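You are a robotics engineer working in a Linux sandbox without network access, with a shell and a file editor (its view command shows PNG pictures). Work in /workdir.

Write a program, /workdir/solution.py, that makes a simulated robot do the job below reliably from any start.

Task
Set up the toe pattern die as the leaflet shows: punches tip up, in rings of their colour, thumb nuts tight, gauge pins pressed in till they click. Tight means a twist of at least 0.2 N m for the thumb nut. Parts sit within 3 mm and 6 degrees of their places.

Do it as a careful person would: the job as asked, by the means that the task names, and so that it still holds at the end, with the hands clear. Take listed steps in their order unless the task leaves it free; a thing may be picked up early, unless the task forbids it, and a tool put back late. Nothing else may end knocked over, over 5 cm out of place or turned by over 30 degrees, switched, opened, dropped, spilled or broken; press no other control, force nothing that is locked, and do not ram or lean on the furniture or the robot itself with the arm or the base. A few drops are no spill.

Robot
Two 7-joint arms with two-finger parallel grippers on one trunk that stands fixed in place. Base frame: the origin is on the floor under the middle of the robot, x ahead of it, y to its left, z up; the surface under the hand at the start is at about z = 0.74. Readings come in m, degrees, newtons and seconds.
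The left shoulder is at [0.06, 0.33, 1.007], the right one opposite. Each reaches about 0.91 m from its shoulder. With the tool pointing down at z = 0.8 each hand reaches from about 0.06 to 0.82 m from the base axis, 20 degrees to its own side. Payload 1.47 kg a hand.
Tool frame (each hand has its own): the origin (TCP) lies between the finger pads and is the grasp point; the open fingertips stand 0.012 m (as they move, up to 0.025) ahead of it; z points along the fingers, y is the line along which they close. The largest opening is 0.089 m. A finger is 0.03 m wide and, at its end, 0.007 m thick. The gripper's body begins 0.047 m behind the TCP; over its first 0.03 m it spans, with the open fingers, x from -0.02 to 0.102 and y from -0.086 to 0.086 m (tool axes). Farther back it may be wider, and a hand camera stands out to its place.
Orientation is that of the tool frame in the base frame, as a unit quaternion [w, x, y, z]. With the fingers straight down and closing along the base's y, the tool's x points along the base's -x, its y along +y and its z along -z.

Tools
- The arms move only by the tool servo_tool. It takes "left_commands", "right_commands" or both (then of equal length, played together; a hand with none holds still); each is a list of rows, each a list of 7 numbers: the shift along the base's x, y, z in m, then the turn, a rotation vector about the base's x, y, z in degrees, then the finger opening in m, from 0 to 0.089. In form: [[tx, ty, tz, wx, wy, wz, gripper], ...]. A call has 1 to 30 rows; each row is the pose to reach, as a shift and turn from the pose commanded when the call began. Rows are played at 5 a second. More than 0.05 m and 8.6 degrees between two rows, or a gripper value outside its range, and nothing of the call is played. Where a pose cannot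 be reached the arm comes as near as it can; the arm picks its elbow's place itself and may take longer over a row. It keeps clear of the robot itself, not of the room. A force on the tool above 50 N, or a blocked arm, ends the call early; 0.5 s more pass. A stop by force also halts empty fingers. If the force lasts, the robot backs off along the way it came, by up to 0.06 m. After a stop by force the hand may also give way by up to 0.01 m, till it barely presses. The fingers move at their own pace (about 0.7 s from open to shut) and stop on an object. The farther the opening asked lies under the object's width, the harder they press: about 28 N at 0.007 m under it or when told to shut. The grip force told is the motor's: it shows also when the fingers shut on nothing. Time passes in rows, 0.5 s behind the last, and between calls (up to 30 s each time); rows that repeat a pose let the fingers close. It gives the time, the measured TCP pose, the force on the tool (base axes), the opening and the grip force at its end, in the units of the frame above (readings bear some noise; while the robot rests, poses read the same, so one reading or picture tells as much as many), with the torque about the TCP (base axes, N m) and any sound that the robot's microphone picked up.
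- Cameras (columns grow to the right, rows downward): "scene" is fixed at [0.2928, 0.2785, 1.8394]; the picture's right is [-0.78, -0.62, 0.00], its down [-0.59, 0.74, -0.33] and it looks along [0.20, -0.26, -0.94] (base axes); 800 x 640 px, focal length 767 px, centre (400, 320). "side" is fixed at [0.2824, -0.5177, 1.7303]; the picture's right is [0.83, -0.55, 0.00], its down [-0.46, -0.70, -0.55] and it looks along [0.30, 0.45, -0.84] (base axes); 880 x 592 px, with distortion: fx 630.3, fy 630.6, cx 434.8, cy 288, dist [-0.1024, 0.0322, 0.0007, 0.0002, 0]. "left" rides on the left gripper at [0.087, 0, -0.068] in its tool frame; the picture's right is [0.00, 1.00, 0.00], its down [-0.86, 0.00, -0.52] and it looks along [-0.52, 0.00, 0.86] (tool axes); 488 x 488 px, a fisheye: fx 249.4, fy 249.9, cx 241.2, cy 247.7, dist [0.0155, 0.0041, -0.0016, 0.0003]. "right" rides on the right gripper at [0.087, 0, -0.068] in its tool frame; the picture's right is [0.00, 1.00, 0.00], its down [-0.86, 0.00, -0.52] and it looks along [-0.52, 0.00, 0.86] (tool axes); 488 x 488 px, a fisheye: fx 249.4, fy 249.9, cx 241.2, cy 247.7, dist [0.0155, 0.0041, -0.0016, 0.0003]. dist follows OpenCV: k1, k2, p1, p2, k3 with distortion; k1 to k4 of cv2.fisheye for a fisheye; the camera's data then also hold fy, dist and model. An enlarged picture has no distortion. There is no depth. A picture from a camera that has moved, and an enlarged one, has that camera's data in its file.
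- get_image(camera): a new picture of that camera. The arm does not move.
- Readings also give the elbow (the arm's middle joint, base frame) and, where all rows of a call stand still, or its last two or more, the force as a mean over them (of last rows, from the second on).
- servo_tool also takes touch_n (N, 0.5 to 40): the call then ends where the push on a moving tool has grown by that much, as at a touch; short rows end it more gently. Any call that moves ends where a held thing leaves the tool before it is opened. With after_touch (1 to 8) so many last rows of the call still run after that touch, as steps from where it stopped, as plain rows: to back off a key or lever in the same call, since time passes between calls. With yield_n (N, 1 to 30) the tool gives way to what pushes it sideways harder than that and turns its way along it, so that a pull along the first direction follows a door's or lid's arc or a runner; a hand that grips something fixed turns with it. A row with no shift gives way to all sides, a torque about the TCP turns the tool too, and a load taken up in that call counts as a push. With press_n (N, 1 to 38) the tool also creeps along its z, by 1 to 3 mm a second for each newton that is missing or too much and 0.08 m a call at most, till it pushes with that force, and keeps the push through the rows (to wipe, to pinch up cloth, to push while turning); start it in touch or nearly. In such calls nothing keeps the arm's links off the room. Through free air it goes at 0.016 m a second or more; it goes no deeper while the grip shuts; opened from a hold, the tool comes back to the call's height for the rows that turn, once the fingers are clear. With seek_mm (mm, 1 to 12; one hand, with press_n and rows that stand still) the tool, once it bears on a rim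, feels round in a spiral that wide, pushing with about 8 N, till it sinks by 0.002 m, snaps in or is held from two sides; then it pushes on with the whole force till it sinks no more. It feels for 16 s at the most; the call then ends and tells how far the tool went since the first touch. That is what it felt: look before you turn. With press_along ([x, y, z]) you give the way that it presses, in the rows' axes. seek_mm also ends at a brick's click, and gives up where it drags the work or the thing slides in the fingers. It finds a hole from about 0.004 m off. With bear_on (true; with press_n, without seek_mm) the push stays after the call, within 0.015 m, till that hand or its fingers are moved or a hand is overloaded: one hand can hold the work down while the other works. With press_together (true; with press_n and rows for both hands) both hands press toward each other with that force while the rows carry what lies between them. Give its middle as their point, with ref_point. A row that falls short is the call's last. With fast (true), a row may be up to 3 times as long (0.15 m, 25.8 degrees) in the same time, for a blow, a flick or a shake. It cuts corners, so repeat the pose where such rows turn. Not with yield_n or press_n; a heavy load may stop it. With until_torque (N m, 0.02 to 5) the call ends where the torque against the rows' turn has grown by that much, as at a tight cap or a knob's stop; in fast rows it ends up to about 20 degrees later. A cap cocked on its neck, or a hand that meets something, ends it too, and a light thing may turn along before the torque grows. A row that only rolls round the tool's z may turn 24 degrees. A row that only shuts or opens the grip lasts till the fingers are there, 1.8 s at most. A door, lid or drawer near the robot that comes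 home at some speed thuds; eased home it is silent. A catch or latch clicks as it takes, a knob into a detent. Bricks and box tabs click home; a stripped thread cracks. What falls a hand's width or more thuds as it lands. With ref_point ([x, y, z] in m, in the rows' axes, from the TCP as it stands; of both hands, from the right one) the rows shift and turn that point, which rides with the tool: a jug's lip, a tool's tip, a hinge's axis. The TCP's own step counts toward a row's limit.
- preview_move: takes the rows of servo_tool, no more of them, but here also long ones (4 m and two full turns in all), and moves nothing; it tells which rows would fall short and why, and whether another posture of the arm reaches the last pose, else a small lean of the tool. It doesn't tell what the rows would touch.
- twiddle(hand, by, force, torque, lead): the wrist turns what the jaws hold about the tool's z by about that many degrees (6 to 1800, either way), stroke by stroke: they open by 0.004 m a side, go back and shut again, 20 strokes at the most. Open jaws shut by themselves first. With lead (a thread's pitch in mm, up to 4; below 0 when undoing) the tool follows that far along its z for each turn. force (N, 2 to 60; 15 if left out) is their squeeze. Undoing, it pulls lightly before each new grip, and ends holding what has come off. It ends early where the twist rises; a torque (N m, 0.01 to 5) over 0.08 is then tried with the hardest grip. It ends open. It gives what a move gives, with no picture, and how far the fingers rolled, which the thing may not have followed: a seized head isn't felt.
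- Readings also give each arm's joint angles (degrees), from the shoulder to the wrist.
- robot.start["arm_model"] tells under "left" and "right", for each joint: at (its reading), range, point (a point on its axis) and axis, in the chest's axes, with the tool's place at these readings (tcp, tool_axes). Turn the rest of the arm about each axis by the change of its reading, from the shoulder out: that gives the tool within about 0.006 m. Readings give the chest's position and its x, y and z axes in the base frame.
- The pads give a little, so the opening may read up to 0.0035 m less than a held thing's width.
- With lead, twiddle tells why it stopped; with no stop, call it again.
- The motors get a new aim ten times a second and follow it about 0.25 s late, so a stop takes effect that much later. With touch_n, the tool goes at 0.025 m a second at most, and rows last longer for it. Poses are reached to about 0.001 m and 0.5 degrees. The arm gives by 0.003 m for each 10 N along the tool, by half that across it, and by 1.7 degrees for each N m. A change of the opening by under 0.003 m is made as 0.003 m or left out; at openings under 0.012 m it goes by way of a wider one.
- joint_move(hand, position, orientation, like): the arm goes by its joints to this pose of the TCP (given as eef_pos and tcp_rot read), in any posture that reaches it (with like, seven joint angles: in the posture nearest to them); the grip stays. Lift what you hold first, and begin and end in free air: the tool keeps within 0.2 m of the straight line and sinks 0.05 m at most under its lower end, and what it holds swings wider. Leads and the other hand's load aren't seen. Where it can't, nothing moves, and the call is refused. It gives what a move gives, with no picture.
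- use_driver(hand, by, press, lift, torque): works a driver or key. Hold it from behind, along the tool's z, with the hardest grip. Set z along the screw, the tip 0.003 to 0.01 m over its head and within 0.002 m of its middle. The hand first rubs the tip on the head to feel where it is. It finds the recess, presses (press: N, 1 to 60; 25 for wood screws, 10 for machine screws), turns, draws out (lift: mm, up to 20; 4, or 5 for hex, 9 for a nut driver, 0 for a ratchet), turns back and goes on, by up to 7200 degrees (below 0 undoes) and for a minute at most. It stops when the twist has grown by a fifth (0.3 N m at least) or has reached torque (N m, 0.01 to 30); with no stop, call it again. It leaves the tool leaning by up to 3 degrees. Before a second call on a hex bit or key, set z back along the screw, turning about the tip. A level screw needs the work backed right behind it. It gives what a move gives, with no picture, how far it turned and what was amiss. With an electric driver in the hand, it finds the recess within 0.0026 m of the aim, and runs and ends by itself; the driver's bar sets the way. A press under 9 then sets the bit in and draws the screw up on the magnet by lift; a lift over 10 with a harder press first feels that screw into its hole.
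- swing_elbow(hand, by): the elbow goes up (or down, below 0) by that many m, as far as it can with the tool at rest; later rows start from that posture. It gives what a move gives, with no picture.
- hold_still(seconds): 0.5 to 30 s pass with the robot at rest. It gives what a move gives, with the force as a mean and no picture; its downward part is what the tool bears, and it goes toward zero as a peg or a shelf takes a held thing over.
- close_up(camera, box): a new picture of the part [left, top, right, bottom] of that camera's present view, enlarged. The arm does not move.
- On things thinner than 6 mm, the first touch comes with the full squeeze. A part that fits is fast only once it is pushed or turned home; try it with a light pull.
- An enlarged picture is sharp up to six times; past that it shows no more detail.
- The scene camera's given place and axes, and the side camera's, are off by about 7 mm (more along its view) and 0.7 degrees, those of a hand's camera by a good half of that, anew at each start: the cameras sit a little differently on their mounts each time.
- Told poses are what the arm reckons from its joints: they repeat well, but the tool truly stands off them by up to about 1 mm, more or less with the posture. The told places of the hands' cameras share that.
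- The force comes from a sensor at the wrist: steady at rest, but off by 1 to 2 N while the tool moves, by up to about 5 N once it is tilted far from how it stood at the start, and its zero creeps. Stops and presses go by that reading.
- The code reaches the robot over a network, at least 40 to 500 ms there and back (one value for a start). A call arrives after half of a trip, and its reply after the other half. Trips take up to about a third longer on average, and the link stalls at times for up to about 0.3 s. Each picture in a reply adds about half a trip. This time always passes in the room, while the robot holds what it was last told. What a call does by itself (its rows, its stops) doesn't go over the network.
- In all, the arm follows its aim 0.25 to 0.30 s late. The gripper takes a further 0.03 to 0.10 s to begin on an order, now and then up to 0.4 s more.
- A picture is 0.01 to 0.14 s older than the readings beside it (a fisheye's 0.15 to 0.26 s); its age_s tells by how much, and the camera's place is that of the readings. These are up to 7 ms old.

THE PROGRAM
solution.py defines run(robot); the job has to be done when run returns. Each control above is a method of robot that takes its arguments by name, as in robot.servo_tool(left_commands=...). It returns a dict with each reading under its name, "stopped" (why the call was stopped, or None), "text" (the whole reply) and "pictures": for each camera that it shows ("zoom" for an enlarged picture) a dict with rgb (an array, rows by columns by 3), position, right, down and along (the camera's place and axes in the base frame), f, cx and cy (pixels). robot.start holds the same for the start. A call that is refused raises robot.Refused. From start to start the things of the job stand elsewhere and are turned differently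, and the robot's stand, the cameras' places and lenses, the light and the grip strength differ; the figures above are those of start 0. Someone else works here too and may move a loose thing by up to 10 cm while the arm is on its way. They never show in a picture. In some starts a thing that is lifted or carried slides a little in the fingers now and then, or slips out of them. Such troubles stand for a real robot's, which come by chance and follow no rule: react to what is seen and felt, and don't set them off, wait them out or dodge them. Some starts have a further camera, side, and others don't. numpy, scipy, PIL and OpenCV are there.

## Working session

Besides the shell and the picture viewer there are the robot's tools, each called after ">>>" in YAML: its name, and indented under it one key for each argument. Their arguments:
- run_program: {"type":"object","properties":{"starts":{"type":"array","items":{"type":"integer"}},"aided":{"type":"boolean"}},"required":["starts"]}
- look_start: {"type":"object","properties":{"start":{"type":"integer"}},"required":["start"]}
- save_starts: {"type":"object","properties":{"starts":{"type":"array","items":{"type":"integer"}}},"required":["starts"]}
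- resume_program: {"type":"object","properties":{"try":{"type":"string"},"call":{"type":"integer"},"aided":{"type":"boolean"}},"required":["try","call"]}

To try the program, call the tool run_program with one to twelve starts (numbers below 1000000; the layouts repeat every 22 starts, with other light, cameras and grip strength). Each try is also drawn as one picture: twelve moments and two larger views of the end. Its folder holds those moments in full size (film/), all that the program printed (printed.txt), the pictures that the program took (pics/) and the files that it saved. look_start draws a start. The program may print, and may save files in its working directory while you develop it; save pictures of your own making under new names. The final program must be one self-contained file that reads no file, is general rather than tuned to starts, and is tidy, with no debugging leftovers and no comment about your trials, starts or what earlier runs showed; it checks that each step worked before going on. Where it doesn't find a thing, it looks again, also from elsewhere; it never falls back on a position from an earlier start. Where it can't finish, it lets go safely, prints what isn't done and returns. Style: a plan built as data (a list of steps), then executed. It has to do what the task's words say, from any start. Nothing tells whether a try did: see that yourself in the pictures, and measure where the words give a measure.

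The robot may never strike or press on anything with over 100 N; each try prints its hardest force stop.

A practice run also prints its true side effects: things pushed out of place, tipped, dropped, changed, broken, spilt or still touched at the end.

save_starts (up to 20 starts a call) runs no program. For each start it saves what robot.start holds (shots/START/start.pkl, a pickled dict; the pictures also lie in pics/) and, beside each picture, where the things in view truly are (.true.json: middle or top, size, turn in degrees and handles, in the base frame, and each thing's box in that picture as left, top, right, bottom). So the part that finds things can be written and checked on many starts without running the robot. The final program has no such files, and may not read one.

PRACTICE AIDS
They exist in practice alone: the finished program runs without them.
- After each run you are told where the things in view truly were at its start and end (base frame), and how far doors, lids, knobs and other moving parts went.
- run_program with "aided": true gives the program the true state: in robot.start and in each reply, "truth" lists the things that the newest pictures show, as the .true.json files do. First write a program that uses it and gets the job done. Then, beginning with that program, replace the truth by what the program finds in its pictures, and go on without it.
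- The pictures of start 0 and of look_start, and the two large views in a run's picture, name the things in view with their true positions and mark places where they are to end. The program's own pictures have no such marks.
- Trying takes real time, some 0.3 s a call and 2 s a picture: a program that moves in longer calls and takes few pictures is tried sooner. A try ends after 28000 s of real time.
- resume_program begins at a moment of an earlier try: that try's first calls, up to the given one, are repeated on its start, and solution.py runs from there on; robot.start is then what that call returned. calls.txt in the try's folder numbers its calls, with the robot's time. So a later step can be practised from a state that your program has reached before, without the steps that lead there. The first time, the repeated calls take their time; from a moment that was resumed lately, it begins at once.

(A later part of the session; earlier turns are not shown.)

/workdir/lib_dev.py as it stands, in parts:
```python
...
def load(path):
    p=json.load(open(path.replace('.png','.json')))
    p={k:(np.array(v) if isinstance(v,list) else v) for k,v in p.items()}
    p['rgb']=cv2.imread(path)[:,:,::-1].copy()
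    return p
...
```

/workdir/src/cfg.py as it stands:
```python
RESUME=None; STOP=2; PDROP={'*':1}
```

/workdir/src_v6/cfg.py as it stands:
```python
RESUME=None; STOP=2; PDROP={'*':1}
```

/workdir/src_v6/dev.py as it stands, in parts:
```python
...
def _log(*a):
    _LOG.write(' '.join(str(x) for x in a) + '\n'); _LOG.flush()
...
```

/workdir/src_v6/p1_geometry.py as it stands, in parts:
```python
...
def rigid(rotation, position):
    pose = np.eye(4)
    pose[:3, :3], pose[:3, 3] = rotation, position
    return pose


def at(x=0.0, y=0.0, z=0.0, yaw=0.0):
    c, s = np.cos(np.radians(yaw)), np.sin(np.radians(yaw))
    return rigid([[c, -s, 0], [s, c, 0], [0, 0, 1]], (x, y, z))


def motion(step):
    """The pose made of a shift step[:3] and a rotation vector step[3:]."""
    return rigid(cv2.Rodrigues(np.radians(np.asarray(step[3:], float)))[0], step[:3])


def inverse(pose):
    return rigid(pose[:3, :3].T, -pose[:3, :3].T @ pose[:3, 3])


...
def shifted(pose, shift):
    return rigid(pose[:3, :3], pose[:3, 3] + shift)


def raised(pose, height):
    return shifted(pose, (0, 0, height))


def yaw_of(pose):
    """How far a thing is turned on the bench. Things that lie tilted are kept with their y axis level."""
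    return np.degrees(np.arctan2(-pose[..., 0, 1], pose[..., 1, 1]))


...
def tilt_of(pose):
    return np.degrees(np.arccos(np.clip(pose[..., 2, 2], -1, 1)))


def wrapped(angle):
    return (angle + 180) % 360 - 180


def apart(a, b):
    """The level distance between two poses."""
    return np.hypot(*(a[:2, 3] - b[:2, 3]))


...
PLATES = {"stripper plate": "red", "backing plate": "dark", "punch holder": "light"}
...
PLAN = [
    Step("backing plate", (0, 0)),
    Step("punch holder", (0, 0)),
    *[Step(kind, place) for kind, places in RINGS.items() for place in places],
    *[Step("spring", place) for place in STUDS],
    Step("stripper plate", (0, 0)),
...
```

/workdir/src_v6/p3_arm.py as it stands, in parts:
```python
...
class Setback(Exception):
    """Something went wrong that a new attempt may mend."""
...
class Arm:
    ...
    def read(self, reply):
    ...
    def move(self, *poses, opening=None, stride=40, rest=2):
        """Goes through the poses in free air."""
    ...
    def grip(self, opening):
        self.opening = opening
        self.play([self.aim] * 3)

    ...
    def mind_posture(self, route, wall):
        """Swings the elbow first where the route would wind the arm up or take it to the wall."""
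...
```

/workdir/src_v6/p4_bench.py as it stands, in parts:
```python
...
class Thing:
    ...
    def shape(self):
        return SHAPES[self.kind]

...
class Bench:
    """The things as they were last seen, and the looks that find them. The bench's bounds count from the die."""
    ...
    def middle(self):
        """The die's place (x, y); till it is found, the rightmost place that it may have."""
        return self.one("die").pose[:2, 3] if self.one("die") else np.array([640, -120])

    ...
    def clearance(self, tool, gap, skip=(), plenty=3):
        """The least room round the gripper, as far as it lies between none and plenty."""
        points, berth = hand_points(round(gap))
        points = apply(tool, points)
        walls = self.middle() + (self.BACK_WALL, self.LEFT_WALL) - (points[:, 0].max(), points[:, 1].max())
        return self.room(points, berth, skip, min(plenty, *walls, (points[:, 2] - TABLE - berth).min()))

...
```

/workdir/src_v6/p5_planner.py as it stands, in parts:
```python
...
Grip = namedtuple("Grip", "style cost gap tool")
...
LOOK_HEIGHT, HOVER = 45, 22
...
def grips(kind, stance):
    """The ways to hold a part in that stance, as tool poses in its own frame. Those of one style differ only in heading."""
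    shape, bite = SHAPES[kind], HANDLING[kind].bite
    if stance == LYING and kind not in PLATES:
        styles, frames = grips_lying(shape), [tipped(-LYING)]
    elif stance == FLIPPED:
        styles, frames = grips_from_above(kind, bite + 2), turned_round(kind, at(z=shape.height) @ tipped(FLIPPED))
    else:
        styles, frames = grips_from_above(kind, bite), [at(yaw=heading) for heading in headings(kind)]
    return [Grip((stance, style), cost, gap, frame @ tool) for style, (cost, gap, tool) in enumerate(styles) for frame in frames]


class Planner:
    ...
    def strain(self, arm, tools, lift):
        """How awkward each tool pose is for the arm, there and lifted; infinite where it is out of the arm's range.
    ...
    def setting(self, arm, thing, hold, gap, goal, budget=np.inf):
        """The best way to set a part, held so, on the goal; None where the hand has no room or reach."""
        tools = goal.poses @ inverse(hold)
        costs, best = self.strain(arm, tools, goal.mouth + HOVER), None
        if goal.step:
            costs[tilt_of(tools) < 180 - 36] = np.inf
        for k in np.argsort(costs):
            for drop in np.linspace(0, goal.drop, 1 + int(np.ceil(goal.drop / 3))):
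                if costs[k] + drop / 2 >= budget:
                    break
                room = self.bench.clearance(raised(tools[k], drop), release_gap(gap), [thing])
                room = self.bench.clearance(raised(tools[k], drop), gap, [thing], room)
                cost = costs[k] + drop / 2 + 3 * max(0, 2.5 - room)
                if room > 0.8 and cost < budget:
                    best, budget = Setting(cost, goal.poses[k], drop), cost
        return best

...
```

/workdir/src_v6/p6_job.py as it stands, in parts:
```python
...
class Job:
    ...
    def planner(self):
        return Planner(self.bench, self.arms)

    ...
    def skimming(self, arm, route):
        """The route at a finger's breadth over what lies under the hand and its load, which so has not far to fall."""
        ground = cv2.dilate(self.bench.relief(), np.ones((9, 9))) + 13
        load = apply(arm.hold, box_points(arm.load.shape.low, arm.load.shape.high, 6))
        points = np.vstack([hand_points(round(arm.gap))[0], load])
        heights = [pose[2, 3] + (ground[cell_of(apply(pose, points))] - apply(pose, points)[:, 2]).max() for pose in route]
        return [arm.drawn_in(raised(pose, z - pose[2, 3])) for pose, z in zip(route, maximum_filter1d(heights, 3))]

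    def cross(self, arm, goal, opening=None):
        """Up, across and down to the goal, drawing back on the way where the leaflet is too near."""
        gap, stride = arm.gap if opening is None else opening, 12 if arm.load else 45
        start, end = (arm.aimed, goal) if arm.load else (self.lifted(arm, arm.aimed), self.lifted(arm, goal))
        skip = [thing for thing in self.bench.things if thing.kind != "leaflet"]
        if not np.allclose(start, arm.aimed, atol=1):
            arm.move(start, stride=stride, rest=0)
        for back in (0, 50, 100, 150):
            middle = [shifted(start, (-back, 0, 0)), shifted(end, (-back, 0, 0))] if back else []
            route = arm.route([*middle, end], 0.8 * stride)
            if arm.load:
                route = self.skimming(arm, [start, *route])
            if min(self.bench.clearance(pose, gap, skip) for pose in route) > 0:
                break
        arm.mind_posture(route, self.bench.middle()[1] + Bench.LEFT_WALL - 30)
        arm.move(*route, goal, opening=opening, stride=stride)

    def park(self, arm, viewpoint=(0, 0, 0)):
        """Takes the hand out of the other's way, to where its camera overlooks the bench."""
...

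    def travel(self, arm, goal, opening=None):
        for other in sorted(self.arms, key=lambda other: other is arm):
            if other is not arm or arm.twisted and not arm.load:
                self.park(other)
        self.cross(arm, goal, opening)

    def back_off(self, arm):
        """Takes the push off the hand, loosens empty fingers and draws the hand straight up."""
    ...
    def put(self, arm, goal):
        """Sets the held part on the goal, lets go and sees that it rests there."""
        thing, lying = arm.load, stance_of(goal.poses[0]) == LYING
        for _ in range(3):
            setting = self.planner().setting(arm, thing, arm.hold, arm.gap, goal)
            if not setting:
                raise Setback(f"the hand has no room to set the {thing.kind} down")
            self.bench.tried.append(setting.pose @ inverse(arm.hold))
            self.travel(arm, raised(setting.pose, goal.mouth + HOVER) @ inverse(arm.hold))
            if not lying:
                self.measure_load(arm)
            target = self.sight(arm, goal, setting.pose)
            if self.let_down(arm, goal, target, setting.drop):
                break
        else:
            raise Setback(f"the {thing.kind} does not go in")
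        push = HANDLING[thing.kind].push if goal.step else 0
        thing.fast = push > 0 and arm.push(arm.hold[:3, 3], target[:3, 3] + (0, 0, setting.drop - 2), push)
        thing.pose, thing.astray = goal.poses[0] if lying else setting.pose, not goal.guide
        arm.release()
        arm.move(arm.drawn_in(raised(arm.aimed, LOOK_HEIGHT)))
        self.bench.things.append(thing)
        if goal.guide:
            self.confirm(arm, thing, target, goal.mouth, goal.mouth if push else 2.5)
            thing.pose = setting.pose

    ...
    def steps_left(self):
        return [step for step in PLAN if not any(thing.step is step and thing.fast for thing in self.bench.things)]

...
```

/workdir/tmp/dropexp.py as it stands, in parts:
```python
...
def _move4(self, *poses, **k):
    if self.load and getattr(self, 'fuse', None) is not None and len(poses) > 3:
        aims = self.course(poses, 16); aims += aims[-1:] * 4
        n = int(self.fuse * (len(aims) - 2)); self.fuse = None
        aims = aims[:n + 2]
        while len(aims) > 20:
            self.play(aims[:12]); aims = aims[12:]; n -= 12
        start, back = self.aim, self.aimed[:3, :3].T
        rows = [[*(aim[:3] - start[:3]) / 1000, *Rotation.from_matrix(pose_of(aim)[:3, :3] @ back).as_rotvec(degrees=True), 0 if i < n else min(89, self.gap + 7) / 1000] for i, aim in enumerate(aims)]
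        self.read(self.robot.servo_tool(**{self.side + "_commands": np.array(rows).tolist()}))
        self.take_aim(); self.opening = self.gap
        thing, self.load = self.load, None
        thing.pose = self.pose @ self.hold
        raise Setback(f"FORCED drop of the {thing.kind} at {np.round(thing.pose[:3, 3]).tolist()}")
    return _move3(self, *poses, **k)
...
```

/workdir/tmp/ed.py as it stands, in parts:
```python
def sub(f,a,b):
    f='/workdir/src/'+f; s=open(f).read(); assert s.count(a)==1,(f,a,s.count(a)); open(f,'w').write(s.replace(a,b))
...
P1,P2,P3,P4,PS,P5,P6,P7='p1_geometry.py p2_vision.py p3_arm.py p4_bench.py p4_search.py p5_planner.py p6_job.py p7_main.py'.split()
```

View /workdir/tmp/a.png

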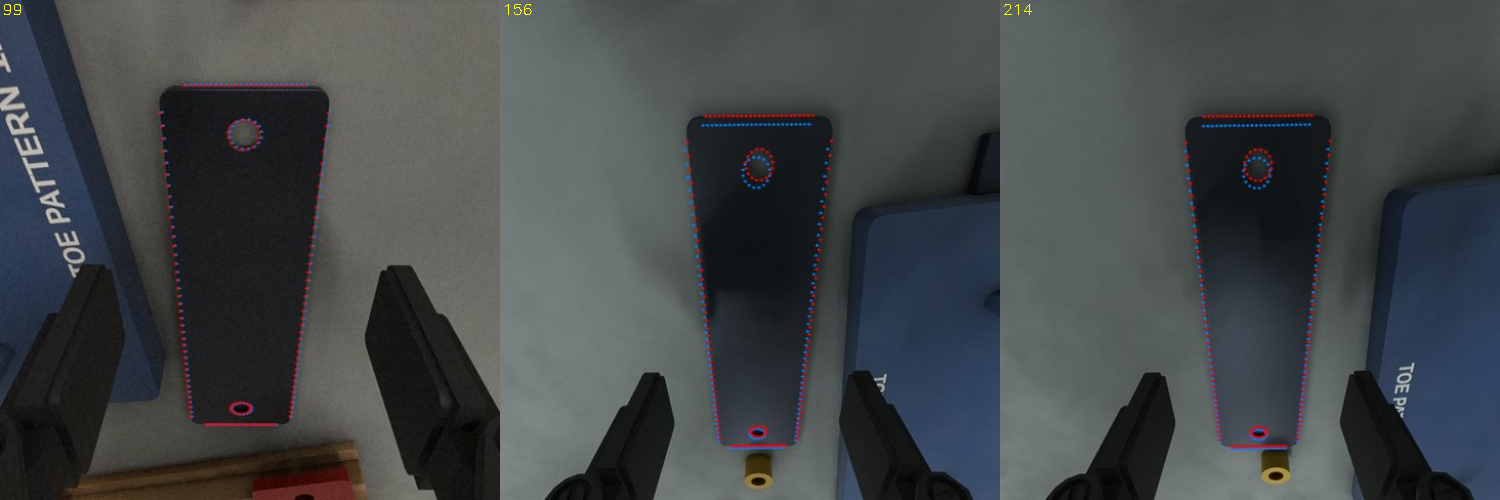

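```bash
cd /workdir && cat > tmp/e.py <<'EOF'
exec(open('/workdir/tmp/ed.py').read())
sub(P6,'''    def cross(self, arm, goal, opening=None):
        """Up, across and down to the goal, drawing back on the way where the leaflet is too near."""''','''    def lane(self, arm, goal):
        """Poses by which a held plate comes to the die low and in front of the studs, rather than high over them."""
        front = shifted(goal, (-52, 0, 0))
        entry = rigid(goal[:3, :3], (min(arm.aim[0], front[0, 3]), arm.aim[1], goal[2, 3]))
        return [entry, front] if arm.load.kind in PLATES and apart(arm.aimed, goal) > 60 else []

    def cross(self, arm, goal, opening=None, via=()):
        """Up, across and down to the goal, drawing back on the way where the leaflet is too near."""''')
sub(P6,'''shifted(end, (-back, 0, 0))] if back else []''','''shifted(end, (-back, 0, 0))] if back else via''')
sub(P6,'''    def travel(self, arm, goal, opening=None):''','''    def travel(self, arm, goal, opening=None, via=()):''')
sub(P6,'''        self.cross(arm, goal, opening)

    def back_off''','''        self.cross(arm, goal, opening, via)

    def back_off''')
sub(P6,'''            self.travel(arm, raised(setting.pose, goal.mouth + HOVER) @ inverse(arm.hold))
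''','''            over = raised(setting.pose, goal.mouth + HOVER) @ inverse(arm.hold)
            self.travel(arm, over, via=self.lane(arm, over) if goal.step else ())
''')
EOF
python3 tmp/e.py
cat > tmp/topple.py <<'EOF'
_rng = np.random.default_rng()
_dropped = set()
_put = Job.put
def _put2(self, arm, goal):
    k = PLAN.index(self.steps_left()[0]); thing = arm.load
    first = k not in _dropped; _dropped.add(k)
    if first and goal.step and _rng.random() < PDROP.get(thing.kind, PDROP.get('*', 0.4)):
        if thing.kind in PLATES:
            setting = self.planner().setting(arm, thing, arm.hold, arm.gap, goal)
            over = raised(setting.pose, goal.mouth + HOVER) @ inverse(arm.hold)
            route = self.skimming(arm, [arm.aimed, *arm.route([*self.lane(arm, over), over], 9.6)])
            n = int(_rng.uniform(0.15, 1) * len(route))
            _log('ROUTE', [np.round(r[:3, 3]).astype(int).tolist() for r in route[::2]])
            for other in self.arms:
                if other is not arm: self.park(other)
            arm.move(*route[:n + 1], stride=12, rest=0)
        else:
            foot = (arm.pose @ arm.hold)[:3, 3]; f = _rng.uniform(0.0, 1)
            p = foot * (1 - f) + goal.poses[0][:3, 3] * f + np.r_[_rng.uniform(-12, 12, 2), 0]
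            amount = _rng.uniform(11, 16) if thing.shape.slender else _rng.uniform(20, 34)
            tilt = motion((0, 0, 0, *(amount * np.array([np.cos(a := _rng.uniform(0, 6.3)), np.sin(a)])), 0))
            T = at(*p[:2], 800) @ tilt @ rigid((arm.pose @ arm.hold)[:3, :3], (0, 0, 0)) @ inverse(arm.hold)
            T = self.skimming(arm, [T, T])[0]
            if not (self.planner().strain(arm, T[None], 0)[0] < np.inf and self.bench.clearance(T, 40) > 0):
                return _put(self, arm, goal)
            self.travel(arm, T)
        arm.load = None; arm.grip(min(89, arm.gap + 9)); arm.grip(arm.opening); thing.pose = arm.pose @ arm.hold
        raise Setback(f"FORCED drop of the {thing.kind} at {np.round(thing.pose[:3, 3]).tolist()}")
    return _put(self, arm, goal)
Job.put = _put2
EOF
./build.sh src/dev.py src/devrun.py src/cfg.py tmp/topple.py
```

```text
(no output)
```

>>> run_program:
  starts: [2039,2040,2041,2042,2043,2044]

```text
start 2039: the program ran to its end; ended at 285 s after 147 calls; force stops 0; side effects: none; picture: runs/034_start2039/film.png
truly, at the start (base frame, m): backing plate middle [0.646, 0.291, 0.762], turned -82.0 degrees; punch holder middle [0.735, 0.303, 0.769], turned -82.0 degrees; stripper plate middle [0.557, 0.279, 0.763], turned -82.0 degrees; large punch middle [0.582, -0.321, 0.765], turned -77.0 degrees; medium punch middle [0.525, -0.252, 0.765], turned -77.0 degrees; medium punch middle [0.592, -0.36, 0.765], turned -77.0 degrees; medium punch middle [0.612, -0.273, 0.765], turned -77.0 degrees; medium punch middle [0.562, -0.408, 0.765], turned -77.0 degrees; small punch middle [0.534, -0.291, 0.765], turned -77.0 degrees; small punch middle [0.543, -0.33, 0.765], turned -77.0 degrees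; small punch middle [0.553, -0.369, 0.765], turned -77.0 degrees; small punch middle [0.564, -0.243, 0.765], turned -77.0 degrees; small punch middle [0.573, -0.282, 0.765], turned -77.0 degrees; small punch middle [0.601, -0.399, 0.765], turned -77.0 degrees; urethane spring middle [0.927, -0.384, 0.748], turned 128.0 degrees; urethane spring middle [0.756, -0.124, 0.748], turned -179.0 degrees
truly, at the end (base frame, m): backing plate middle [0.667, -0.01, 0.762], turned 90.0 degrees; punch holder middle [0.666, -0.01, 0.773], turned -90.0 degrees; stripper plate middle [0.554, 0.275, 0.763], turned -76.0 degrees; large punch middle [0.582, -0.321, 0.765], turned -77.0 degrees; medium punch middle [0.525, -0.252, 0.765], turned -77.0 degrees; medium punch middle [0.592, -0.36, 0.765], turned -77.0 degrees; medium punch middle [0.612, -0.273, 0.765], turned -77.0 degrees; medium punch middle [0.562, -0.408, 0.765], turned -77.0 degrees; small punch middle [0.534, -0.291, 0.765], turned -77.0 degrees; small punch middle [0.543, -0.33, 0.765], turned -77.0 degrees; small punch middle [0.553, -0.369, 0.765], turned -77.0 degrees; small punch middle [0.564, -0.243, 0.765], turned -77.0 degrees; small punch middle [0.573, -0.282, 0.765], turned -77.0 degrees; small punch middle [0.601, -0.399, 0.765], turned -77.0 degrees; urethane spring middle [0.927, -0.384, 0.748], turned 128.0 degrees; urethane spring middle [0.756, -0.124, 0.748], turned -179.0 degrees
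#60 Setback: FORCED drop of the backing plate at [615.0, 234.0, 783.0]
#74 found backing plate [616.0, 234.0, 765.0] tilt 8
#117 Setback: FORCED drop of the punch holder at [615.0, 46.0, 817.0]
#130 found punch holder [614.0, 46.0, 771.0] tilt 7
#147 ENDED at step 2 t=285

start 2040: the program ran to its end; ended at 360 s after 165 calls; force stops 0; side effects: none; picture: runs/034_start2040/film.png
truly, at the start (base frame, m): backing plate middle [0.669, 0.2, 0.762], turned -78.0 degrees; punch holder middle [0.757, 0.219, 0.769], turned -78.0 degrees; stripper plate middle [0.581, 0.181, 0.763], turned -78.0 degrees; large punch middle [0.53, -0.418, 0.765], turned -109.0 degrees; medium punch middle [0.517, -0.33, 0.765], turned -109.0 degrees; medium punch middle [0.517, -0.456, 0.765], turned -109.0 degrees; medium punch middle [0.58, -0.393, 0.765], turned -109.0 degrees; medium punch middle [0.466, -0.482, 0.765], turned -109.0 degrees; small punch middle [0.505, -0.368, 0.765], turned -109.0 degrees; small punch middle [0.492, -0.406, 0.765], turned -109.0 degrees; small punch middle [0.479, -0.444, 0.765], turned -109.0 degrees; small punch middle [0.555, -0.343, 0.765], turned -109.0 degrees; small punch middle [0.542, -0.381, 0.765], turned -109.0 degrees; small punch middle [0.504, -0.494, 0.765], turned -109.0 degrees; urethane spring middle [0.779, -0.117, 0.748], turned -31.0 degrees; urethane spring middle [0.717, -0.611, 0.748], turned 141.0 degrees
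truly, at the end (base frame, m): backing plate middle [0.667, -0.11, 0.762], turned 90.0 degrees; punch holder middle [0.667, -0.11, 0.773], turned -90.0 degrees; stripper plate middle [0.581, 0.181, 0.763], turned -78.0 degrees; large punch middle [0.53, -0.418, 0.765], turned -109.0 degrees; medium punch middle [0.517, -0.33, 0.765], turned -109.0 degrees; medium punch middle [0.517, -0.456, 0.765], turned -109.0 degrees; medium punch middle [0.58, -0.393, 0.765], turned -109.0 degrees; medium punch middle [0.466, -0.482, 0.765], turned -109.0 degrees; small punch middle [0.505, -0.368, 0.765], turned -109.0 degrees; small punch middle [0.492, -0.406, 0.765], turned -109.0 degrees; small punch middle [0.479, -0.444, 0.765], turned -109.0 degrees; small punch middle [0.555, -0.343, 0.765], turned -109.0 degrees; small punch middle [0.542, -0.381, 0.765], turned -109.0 degrees; small punch middle [0.504, -0.494, 0.765], turned -109.0 degrees; urethane spring middle [0.779, -0.117, 0.748], turned -31.0 degrees; urethane spring middle [0.717, -0.611, 0.748], turned 141.0 degrees
#61 Setback: FORCED drop of the backing plate at [614.0, -35.0, 824.0]
#81 found backing plate [614.0, -33.0, 762.0] tilt 0
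#130 Setback: FORCED drop of the punch holder at [615.0, -53.0, 808.0]
#147 found punch holder [619.0, -51.0, 771.0] tilt 7
#165 ENDED at step 2 t=360

start 2041: the program ran to its end; ended at 284 s after 133 calls; force stops 0; side effects: none; picture: runs/034_start2041/film.png
truly, at the start (base frame, m): backing plate middle [0.639, 0.312, 0.762], turned -86.0 degrees; punch holder middle [0.729, 0.318, 0.769], turned -86.0 degrees; stripper plate middle [0.55, 0.306, 0.763], turned -86.0 degrees; large punch middle [0.708, -0.317, 0.765], turned -80.0 degrees; medium punch middle [0.655, -0.245, 0.765], turned -80.0 degrees; medium punch middle [0.715, -0.356, 0.765], turned -80.0 degrees; medium punch middle [0.741, -0.271, 0.765], turned -80.0 degrees; medium punch middle [0.682, -0.402, 0.765], turned -80.0 degrees; small punch middle [0.662, -0.284, 0.765], turned -80.0 degrees; small punch middle [0.669, -0.323, 0.765], turned -80.0 degrees; small punch middle [0.675, -0.363, 0.765], turned -80.0 degrees; small punch middle [0.695, -0.238, 0.765], turned -80.0 degrees; small punch middle [0.701, -0.277, 0.765], turned -80.0 degrees; small punch middle [0.721, -0.396, 0.765], turned -80.0 degrees; urethane spring middle [0.815, 0.018, 0.748], turned -14.0 degrees; urethane spring middle [0.826, -0.315, 0.748], turned 56.0 degrees
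truly, at the end (base frame, m): backing plate middle [0.717, -0.01, 0.762], turned -90.0 degrees; punch holder middle [0.717, -0.011, 0.773], turned -90.0 degrees; stripper plate middle [0.55, 0.306, 0.763], turned -86.0 degrees; large punch middle [0.708, -0.317, 0.765], turned -80.0 degrees; medium punch middle [0.655, -0.245, 0.765], turned -80.0 degrees; medium punch middle [0.715, -0.356, 0.765], turned -80.0 degrees; medium punch middle [0.741, -0.271, 0.765], turned -80.0 degrees; medium punch middle [0.682, -0.402, 0.765], turned -80.0 degrees; small punch middle [0.662, -0.284, 0.765], turned -80.0 degrees; small punch middle [0.669, -0.323, 0.765], turned -80.0 degrees; small punch middle [0.675, -0.363, 0.765], turned -80.0 degrees; small punch middle [0.695, -0.238, 0.765], turned -80.0 degrees; small punch middle [0.701, -0.277, 0.765], turned -80.0 degrees; small punch middle [0.721, -0.396, 0.765], turned -80.0 degrees; urethane spring middle [0.815, 0.018, 0.748], turned -14.0 degrees; urethane spring middle [0.826, -0.315, 0.748], turned 56.0 degrees
#61 Setback: FORCED drop of the backing plate at [644.0, 254.0, 780.0]
#75 found backing plate [644.0, 254.0, 761.0] tilt 8
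#101 Setback: FORCED drop of the punch holder at [665.0, 168.0, 777.0]
#115 found punch holder [665.0, 168.0, 773.0] tilt 0
#133 ENDED at step 2 t=284

start 2042: the program ran to its end; ended at 247 s after 134 calls; force stops 0; side effects: none; picture: runs/034_start2042/film.png
truly, at the start (base frame, m): backing plate middle [0.638, 0.319, 0.762], turned -63.0 degrees; punch holder middle [0.719, 0.359, 0.769], turned -63.0 degrees; stripper plate middle [0.558, 0.279, 0.763], turned -63.0 degrees; large punch middle [0.598, -0.281, 0.765], turned -91.0 degrees; medium punch middle [0.559, -0.2, 0.765], turned -91.0 degrees; medium punch middle [0.597, -0.321, 0.765], turned -91.0 degrees; medium punch middle [0.639, -0.242, 0.765], turned -91.0 degrees; medium punch middle [0.557, -0.36, 0.765], turned -91.0 degrees; small punch middle [0.559, -0.24, 0.765], turned -91.0 degrees; small punch middle [0.558, -0.28, 0.765], turned -91.0 degrees; small punch middle [0.557, -0.32, 0.765], turned -91.0 degrees; small punch middle [0.599, -0.201, 0.765], turned -91.0 degrees; small punch middle [0.599, -0.241, 0.765], turned -91.0 degrees; small punch middle [0.597, -0.361, 0.765], turned -91.0 degrees; urethane spring middle [0.557, 0.02, 0.748], turned 12.0 degrees; urethane spring middle [0.497, -0.081, 0.748], turned -163.0 degrees
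truly, at the end (base frame, m): backing plate middle [0.668, 0.04, 0.762], turned -90.0 degrees; punch holder middle [0.667, 0.04, 0.773], turned -90.0 degrees; stripper plate middle [0.561, 0.279, 0.763], turned -63.0 degrees; large punch middle [0.598, -0.281, 0.765], turned -91.0 degrees; medium punch middle [0.559, -0.2, 0.765], turned -91.0 degrees; medium punch middle [0.597, -0.321, 0.765], turned -91.0 degrees; medium punch middle [0.639, -0.242, 0.765], turned -91.0 degrees; medium punch middle [0.557, -0.36, 0.765], turned -91.0 degrees; small punch middle [0.559, -0.24, 0.765], turned -91.0 degrees; small punch middle [0.558, -0.28, 0.765], turned -91.0 degrees; small punch middle [0.557, -0.32, 0.765], turned -91.0 degrees; small punch middle [0.599, -0.201, 0.765], turned -91.0 degrees; small punch middle [0.599, -0.241, 0.765], turned -91.0 degrees; small punch middle [0.597, -0.361, 0.765], turned -91.0 degrees; urethane spring middle [0.557, 0.02, 0.748], turned 12.0 degrees; urethane spring middle [0.497, -0.081, 0.748], turned -163.0 degrees
#61 Setback: FORCED drop of the backing plate at [614.0, 310.0, 783.0]
#75 found backing plate [615.0, 311.0, 766.0] tilt 3
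#102 Setback: FORCED drop of the punch holder at [615.0, 210.0, 779.0]
#116 found punch holder [616.0, 210.0, 775.0] tilt 0
#134 ENDED at step 2 t=247

start 2043: the program ran to its end; ended at 332 s after 180 calls; force stops 0; side effects: none; picture: runs/034_start2043/film.png
truly, at the start (base frame, m): backing plate middle [0.668, 0.263, 0.762], turned -96.0 degrees; punch holder middle [0.757, 0.253, 0.769], turned -96.0 degrees; stripper plate middle [0.578, 0.273, 0.763], turned -96.0 degrees; large punch middle [0.581, -0.362, 0.765], turned -84.0 degrees; medium punch middle [0.534, -0.286, 0.765], turned -84.0 degrees; medium punch middle [0.585, -0.402, 0.765], turned -84.0 degrees; medium punch middle [0.617, -0.318, 0.765], turned -84.0 degrees; medium punch middle [0.549, -0.445, 0.765], turned -84.0 degrees; small punch middle [0.538, -0.326, 0.765], turned -84.0 degrees; small punch middle [0.541, -0.366, 0.765], turned -84.0 degrees; small punch middle [0.545, -0.406, 0.765], turned -84.0 degrees; small punch middle [0.574, -0.282, 0.765], turned -84.0 degrees; small punch middle [0.577, -0.322, 0.765], turned -84.0 degrees; small punch middle [0.589, -0.442, 0.765], turned -84.0 degrees; urethane spring middle [0.584, -0.069, 0.748], turned -158.0 degrees; urethane spring middle [0.802, -0.527, 0.748], turned 179.0 degrees
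truly, at the end (base frame, m): backing plate middle [0.667, -0.06, 0.762], turned 90.0 degrees; punch holder middle [0.668, -0.061, 0.773], turned -90.0 degrees; stripper plate middle [0.578, 0.273, 0.763], turned -96.0 degrees; large punch middle [0.581, -0.362, 0.765], turned -84.0 degrees; medium punch middle [0.534, -0.286, 0.765], turned -84.0 degrees; medium punch middle [0.585, -0.402, 0.765], turned -84.0 degrees; medium punch middle [0.617, -0.318, 0.765], turned -84.0 degrees; medium punch middle [0.549, -0.445, 0.765], turned -84.0 degrees; small punch middle [0.538, -0.326, 0.765], turned -84.0 degrees; small punch middle [0.541, -0.366, 0.765], turned -84.0 degrees; small punch middle [0.545, -0.406, 0.765], turned -84.0 degrees; small punch middle [0.574, -0.282, 0.765], turned -84.0 degrees; small punch middle [0.577, -0.322, 0.765], turned -84.0 degrees; small punch middle [0.589, -0.442, 0.765], turned -84.0 degrees; urethane spring middle [0.584, -0.069, 0.748], turned -158.0 degrees; urethane spring middle [0.802, -0.527, 0.748], turned 179.0 degrees
#56 Setback: the left arm was stopped: stopped in row 20 (left hand): the arm was blocked (forearm on something outside); the commanded pose is now the measured one
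#120 Setback: the left arm was stopped: stopped in row 20 (left hand): the arm was blocked (forearm on something outside); the commanded pose is now the measured one
#180 ENDED at step 2 t=332

start 2044: the program ran to its end; ended at 311 s after 137 calls; force stops 0; side effects: none; picture: runs/034_start2044/film.png
truly, at the start (base frame, m): backing plate middle [0.567, 0.324, 0.762], turned -63.0 degrees; punch holder middle [0.647, 0.365, 0.769], turned -63.0 degrees; stripper plate middle [0.487, 0.283, 0.763], turned -63.0 degrees; large punch middle [0.454, -0.246, 0.765], turned -118.0 degrees; medium punch middle [0.456, -0.157, 0.765], turned -118.0 degrees; medium punch middle [0.435, -0.281, 0.765], turned -118.0 degrees; medium punch middle [0.508, -0.23, 0.765], turned -118.0 degrees; medium punch middle [0.381, -0.298, 0.765], turned -118.0 degrees; small punch middle [0.438, -0.192, 0.765], turned -118.0 degrees; small punch middle [0.419, -0.227, 0.765], turned -118.0 degrees; small punch middle [0.4, -0.262, 0.765], turned -118.0 degrees; small punch middle [0.492, -0.176, 0.765], turned -118.0 degrees; small punch middle [0.473, -0.211, 0.765], turned -118.0 degrees; small punch middle [0.416, -0.316, 0.765], turned -118.0 degrees; urethane spring middle [0.804, -0.275, 0.748], turned -67.0 degrees; urethane spring middle [0.526, 0.003, 0.748], turned -150.0 degrees
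truly, at the end (base frame, m): backing plate middle [0.617, -0.011, 0.762], turned -90.0 degrees; punch holder middle [0.617, -0.009, 0.773], turned -90.0 degrees; stripper plate middle [0.487, 0.283, 0.763], turned -63.0 degrees; large punch middle [0.454, -0.246, 0.765], turned -118.0 degrees; medium punch middle [0.456, -0.157, 0.765], turned -118.0 degrees; medium punch middle [0.435, -0.281, 0.765], turned -118.0 degrees; medium punch middle [0.508, -0.23, 0.765], turned -118.0 degrees; medium punch middle [0.381, -0.298, 0.765], turned -118.0 degrees; small punch middle [0.438, -0.192, 0.765], turned -118.0 degrees; small punch middle [0.419, -0.227, 0.765], turned -118.0 degrees; small punch middle [0.4, -0.262, 0.765], turned -118.0 degrees; small punch middle [0.492, -0.176, 0.765], turned -118.0 degrees; small punch middle [0.473, -0.211, 0.765], turned -118.0 degrees; small punch middle [0.416, -0.316, 0.765], turned -118.0 degrees; urethane spring middle [0.804, -0.275, 0.748], turned -67.0 degrees; urethane spring middle [0.526, 0.003, 0.748], turned -150.0 degrees
#64 Setback: FORCED drop of the backing plate at [608.0, -9.0, 829.0]
#78 found backing plate [560.0, -14.0, 762.0] tilt 0
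#105 Setback: FORCED drop of the punch holder at [565.0, 173.0, 779.0]
#119 found punch holder [564.0, 173.0, 775.0] tilt 0
#137 ENDED at step 2 t=311
```

```bash
cd /workdir && awk '/^  #[0-9]+/{n=substr($1,2)+0} (n>=50&&n<=57)||(n>=84&&n<=97)||(n>=116&&n<=121)' runs/034_start2043/log.txt | grep -v "aim err\|^    f0\|close_up\|^      [a-z]" | cut -c1-330
```

```text
  #50 t100 servo l 16  p[668.2, 261.7, 823.3] g72.2 F[0.2, 0.3, -0.1] j[0, 37, 12, 89, -22, 56, 106] ey0.32 
  #52 t102 servo l 2  p[667.7, 261.0, 800.6] g72.2 F[0.4, -0.2, 0.2] j[0, 39, 11, 89, -22, 54, 106] ey0.32 
  #53 t104 servo l 6 {'touch_n': 5} p[667.0, 261.0, 778.1] g72.2 F[0.5, 0.1, 0.2] j[0, 41, 12, 90, -24, 52, 108] ey0.32 
  #54 t105 servo l 3  p[667.2, 260.8, 778.2] g56.2 F[1.2, 0.1, 0.2] j[0, 41, 12, 90, -24, 52, 108] ey0.32 
  #55 t107 servo l 3  p[666.7, 260.4, 800.0] g56.2 F[0.6, -0.1, -3.5] j[0, 39, 12, 90, -23, 54, 107] ey0.32 
ROUTE [[667, 261, 792], [662, 261, 810], [658, 261, 810], [653, 261, 810], [648, 261, 810], [643, 261, 810], [639, 261, 810], [634, 261, 810], [629, 261, 810], [624, 261, 803], [620, 261, 803], [615, 261, 803], [615, 242, 803], [615, 224, 803], [615, 205, 803], [615, 186, 803], [615, 167, 803], [615, 149, 803], [615, 130, 798], 
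  #56 t113 servo l 20  p[624.9, 254.9, 809.7] g56.2 F[0.2, 0.3, -3.2] j[-37, 37, 47, 110, -29, 39, -34] ey0.42 ['the left forearm leant on something, up to 58 N', 'hardest press of base, trunk or arm so far: 58 N', 'stops so far: 1', 'stopped in row 20 (left hand): the arm was blocked (forearm on something outside); the commande
>> Setback: the left arm was stopped: stopped in row 20 (left hand): the arm was blocked (forearm on something outside); the commanded pose is now the measured one
  #57 t115 servo l 7  p[624.6, 255.3, 854.6] g56.2 F[0.5, 0.2, -3.4] j[-40, 32, 51, 109, -24, 43, -36] ey0.42 ['hardest press of base, trunk or arm so far: 58 N', 'stops so far: 1']
  -- choose backing plate at [668.6, 263.3, 760.0] left att [83.0, -7.0, -0.0] gap 56/72 cost 19.7  cpu 0.2
  #95 t169 servo r 9  p[459.9, -379.9, 1040.0] g88.9 F[-0.1, -0.5, -0.2] j[-23, -37, 13, 147, 21, 40, -23] ey-0.26 ['hardest press of base, trunk or arm so far: 58 N', 'stops so far: 1']
  #96 t174 servo l 19  p[668.7, 264.2, 823.2] g71.8 F[0.5, 0.1, 0.1] j[-12, 38, 20, 90, -6, 54, 91] ey0.36 ['hardest press of base, trunk or arm so far: 58 N', 'stops so far: 1']
  #116 t218 servo l 2  p[756.4, 250.6, 807.0] g71.8 F[0.2, -0.3, -0.6] j[4, 60, 11, 51, -22, 70, 101] ey0.30 ['hardest press of base, trunk or arm so far: 58 N', 'stops so far: 1']
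  #117 t220 servo l 6 {'touch_n': 5} p[757.2, 250.7, 785.2] g71.8 F[0.5, 0.1, -0.1] j[4, 62, 10, 51, -22, 68, 101] ey0.30 ['hardest press of base, trunk or arm so far: 58 N', 'stops so far: 1']
  #118 t222 servo l 3  p[756.8, 250.7, 785.4] g56.2 F[-0.8, 0.7, 1.1] j[4, 62, 10, 52, -22, 68, 101] ey0.30 ['hardest press of base, trunk or arm so far: 58 N', 'stops so far: 1']
  #119 t223 servo l 3  p[756.8, 250.9, 806.9] g56.2 F[0.1, 0.0, -5.2] j[4, 60, 10, 51, -21, 70, 101] ey0.30 ['hardest press of base, trunk or arm so far: 58 N', 'stops so far: 1']
ROUTE [[757, 251, 798], [744, 251, 798], [731, 251, 798], [718, 251, 798], [705, 251, 804], [692, 251, 804], [679, 251, 804], [666, 251, 804], [654, 251, 804], [641, 251, 804], [628, 251, 804], [615, 251, 804], [615, 232, 804], [615, 214, 804], [615, 195, 804], [615, 176, 804], [615, 158, 804], [615, 139, 804], [615, 120, 804], 
  #120 t229 servo l 20  p[640.8, 241.9, 809.1] g56.2 F[0.2, 0.3, -5.2] j[-36, 41, 48, 105, -32, 41, -33] ey0.43 ['the left forearm leant on something, up to 51 N', 'hardest press of base, trunk or arm so far: 58 N', 'stops so far: 2', 'stopped in row 20 (left hand): the arm was blocked (forearm on something outside); the command
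>> Setback: the left arm was stopped: stopped in row 20 (left hand): the arm was blocked (forearm on something outside); the commanded pose is now the measured one
  #121 t231 servo l 7  p[640.4, 241.4, 854.2] g56.2 F[0.3, 0.1, -4.8] j[-38, 36, 52, 104, -27, 46, -35] ey0.42 ['hardest press of base, trunk or arm so far: 58 N', 'stops so far: 2']
```

```bash
cd /workdir && cat > tmp/e.py <<'EOF'
exec(open('/workdir/tmp/ed.py').read())
sub(P5,'''        if goal.step:
            costs[tilt_of(tools) < 180 - 36] = np.inf
''','''        if thing.kind in PLATES:
            costs += abs(wrapped(yaw_of(goal.poses) - yaw_of(thing.pose))) / 30
        if goal.step:
            costs[tilt_of(tools) < 180 - 36] = np.inf
''')
sub(P5,'''    """The ways to hold a part in that stance, as tool poses in its own frame. Those of one style differ only in heading."""''',
'''    """The ways to hold a part in that stance, as tool poses in its own frame. Those of one style set it down alike."""''')
sub(P5,'''    return [Grip((stance, style), cost, gap, frame @ tool) for style, (cost, gap, tool) in enumerate(styles) for frame in frames]''',
'''    return [Grip((stance, style, kind in PLATES and side), cost, gap, frame @ tool)
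            for style, (cost, gap, tool) in enumerate(styles) for side, frame in enumerate(frames)]''')
EOF
python3 tmp/e.py
python3 - <<'EOF'
s=open('/workdir/tmp/topple.py').read()
s=s.replace("            arm.move(*route[:n + 1]","            arm.mind_posture(route, self.bench.middle()[1] + Bench.LEFT_WALL - 30)\n            arm.move(*route[:n + 1]")
open('/workdir/tmp/topple.py','w').write(s)
EOF
echo "RESUME=None; STOP=10; PDROP={'*':0.75,'backing plate':0,'punch holder':0}" > src/cfg.py
./build.sh src/dev.py src/devrun.py src/cfg.py tmp/topple.py
```

```text
(no output)
```

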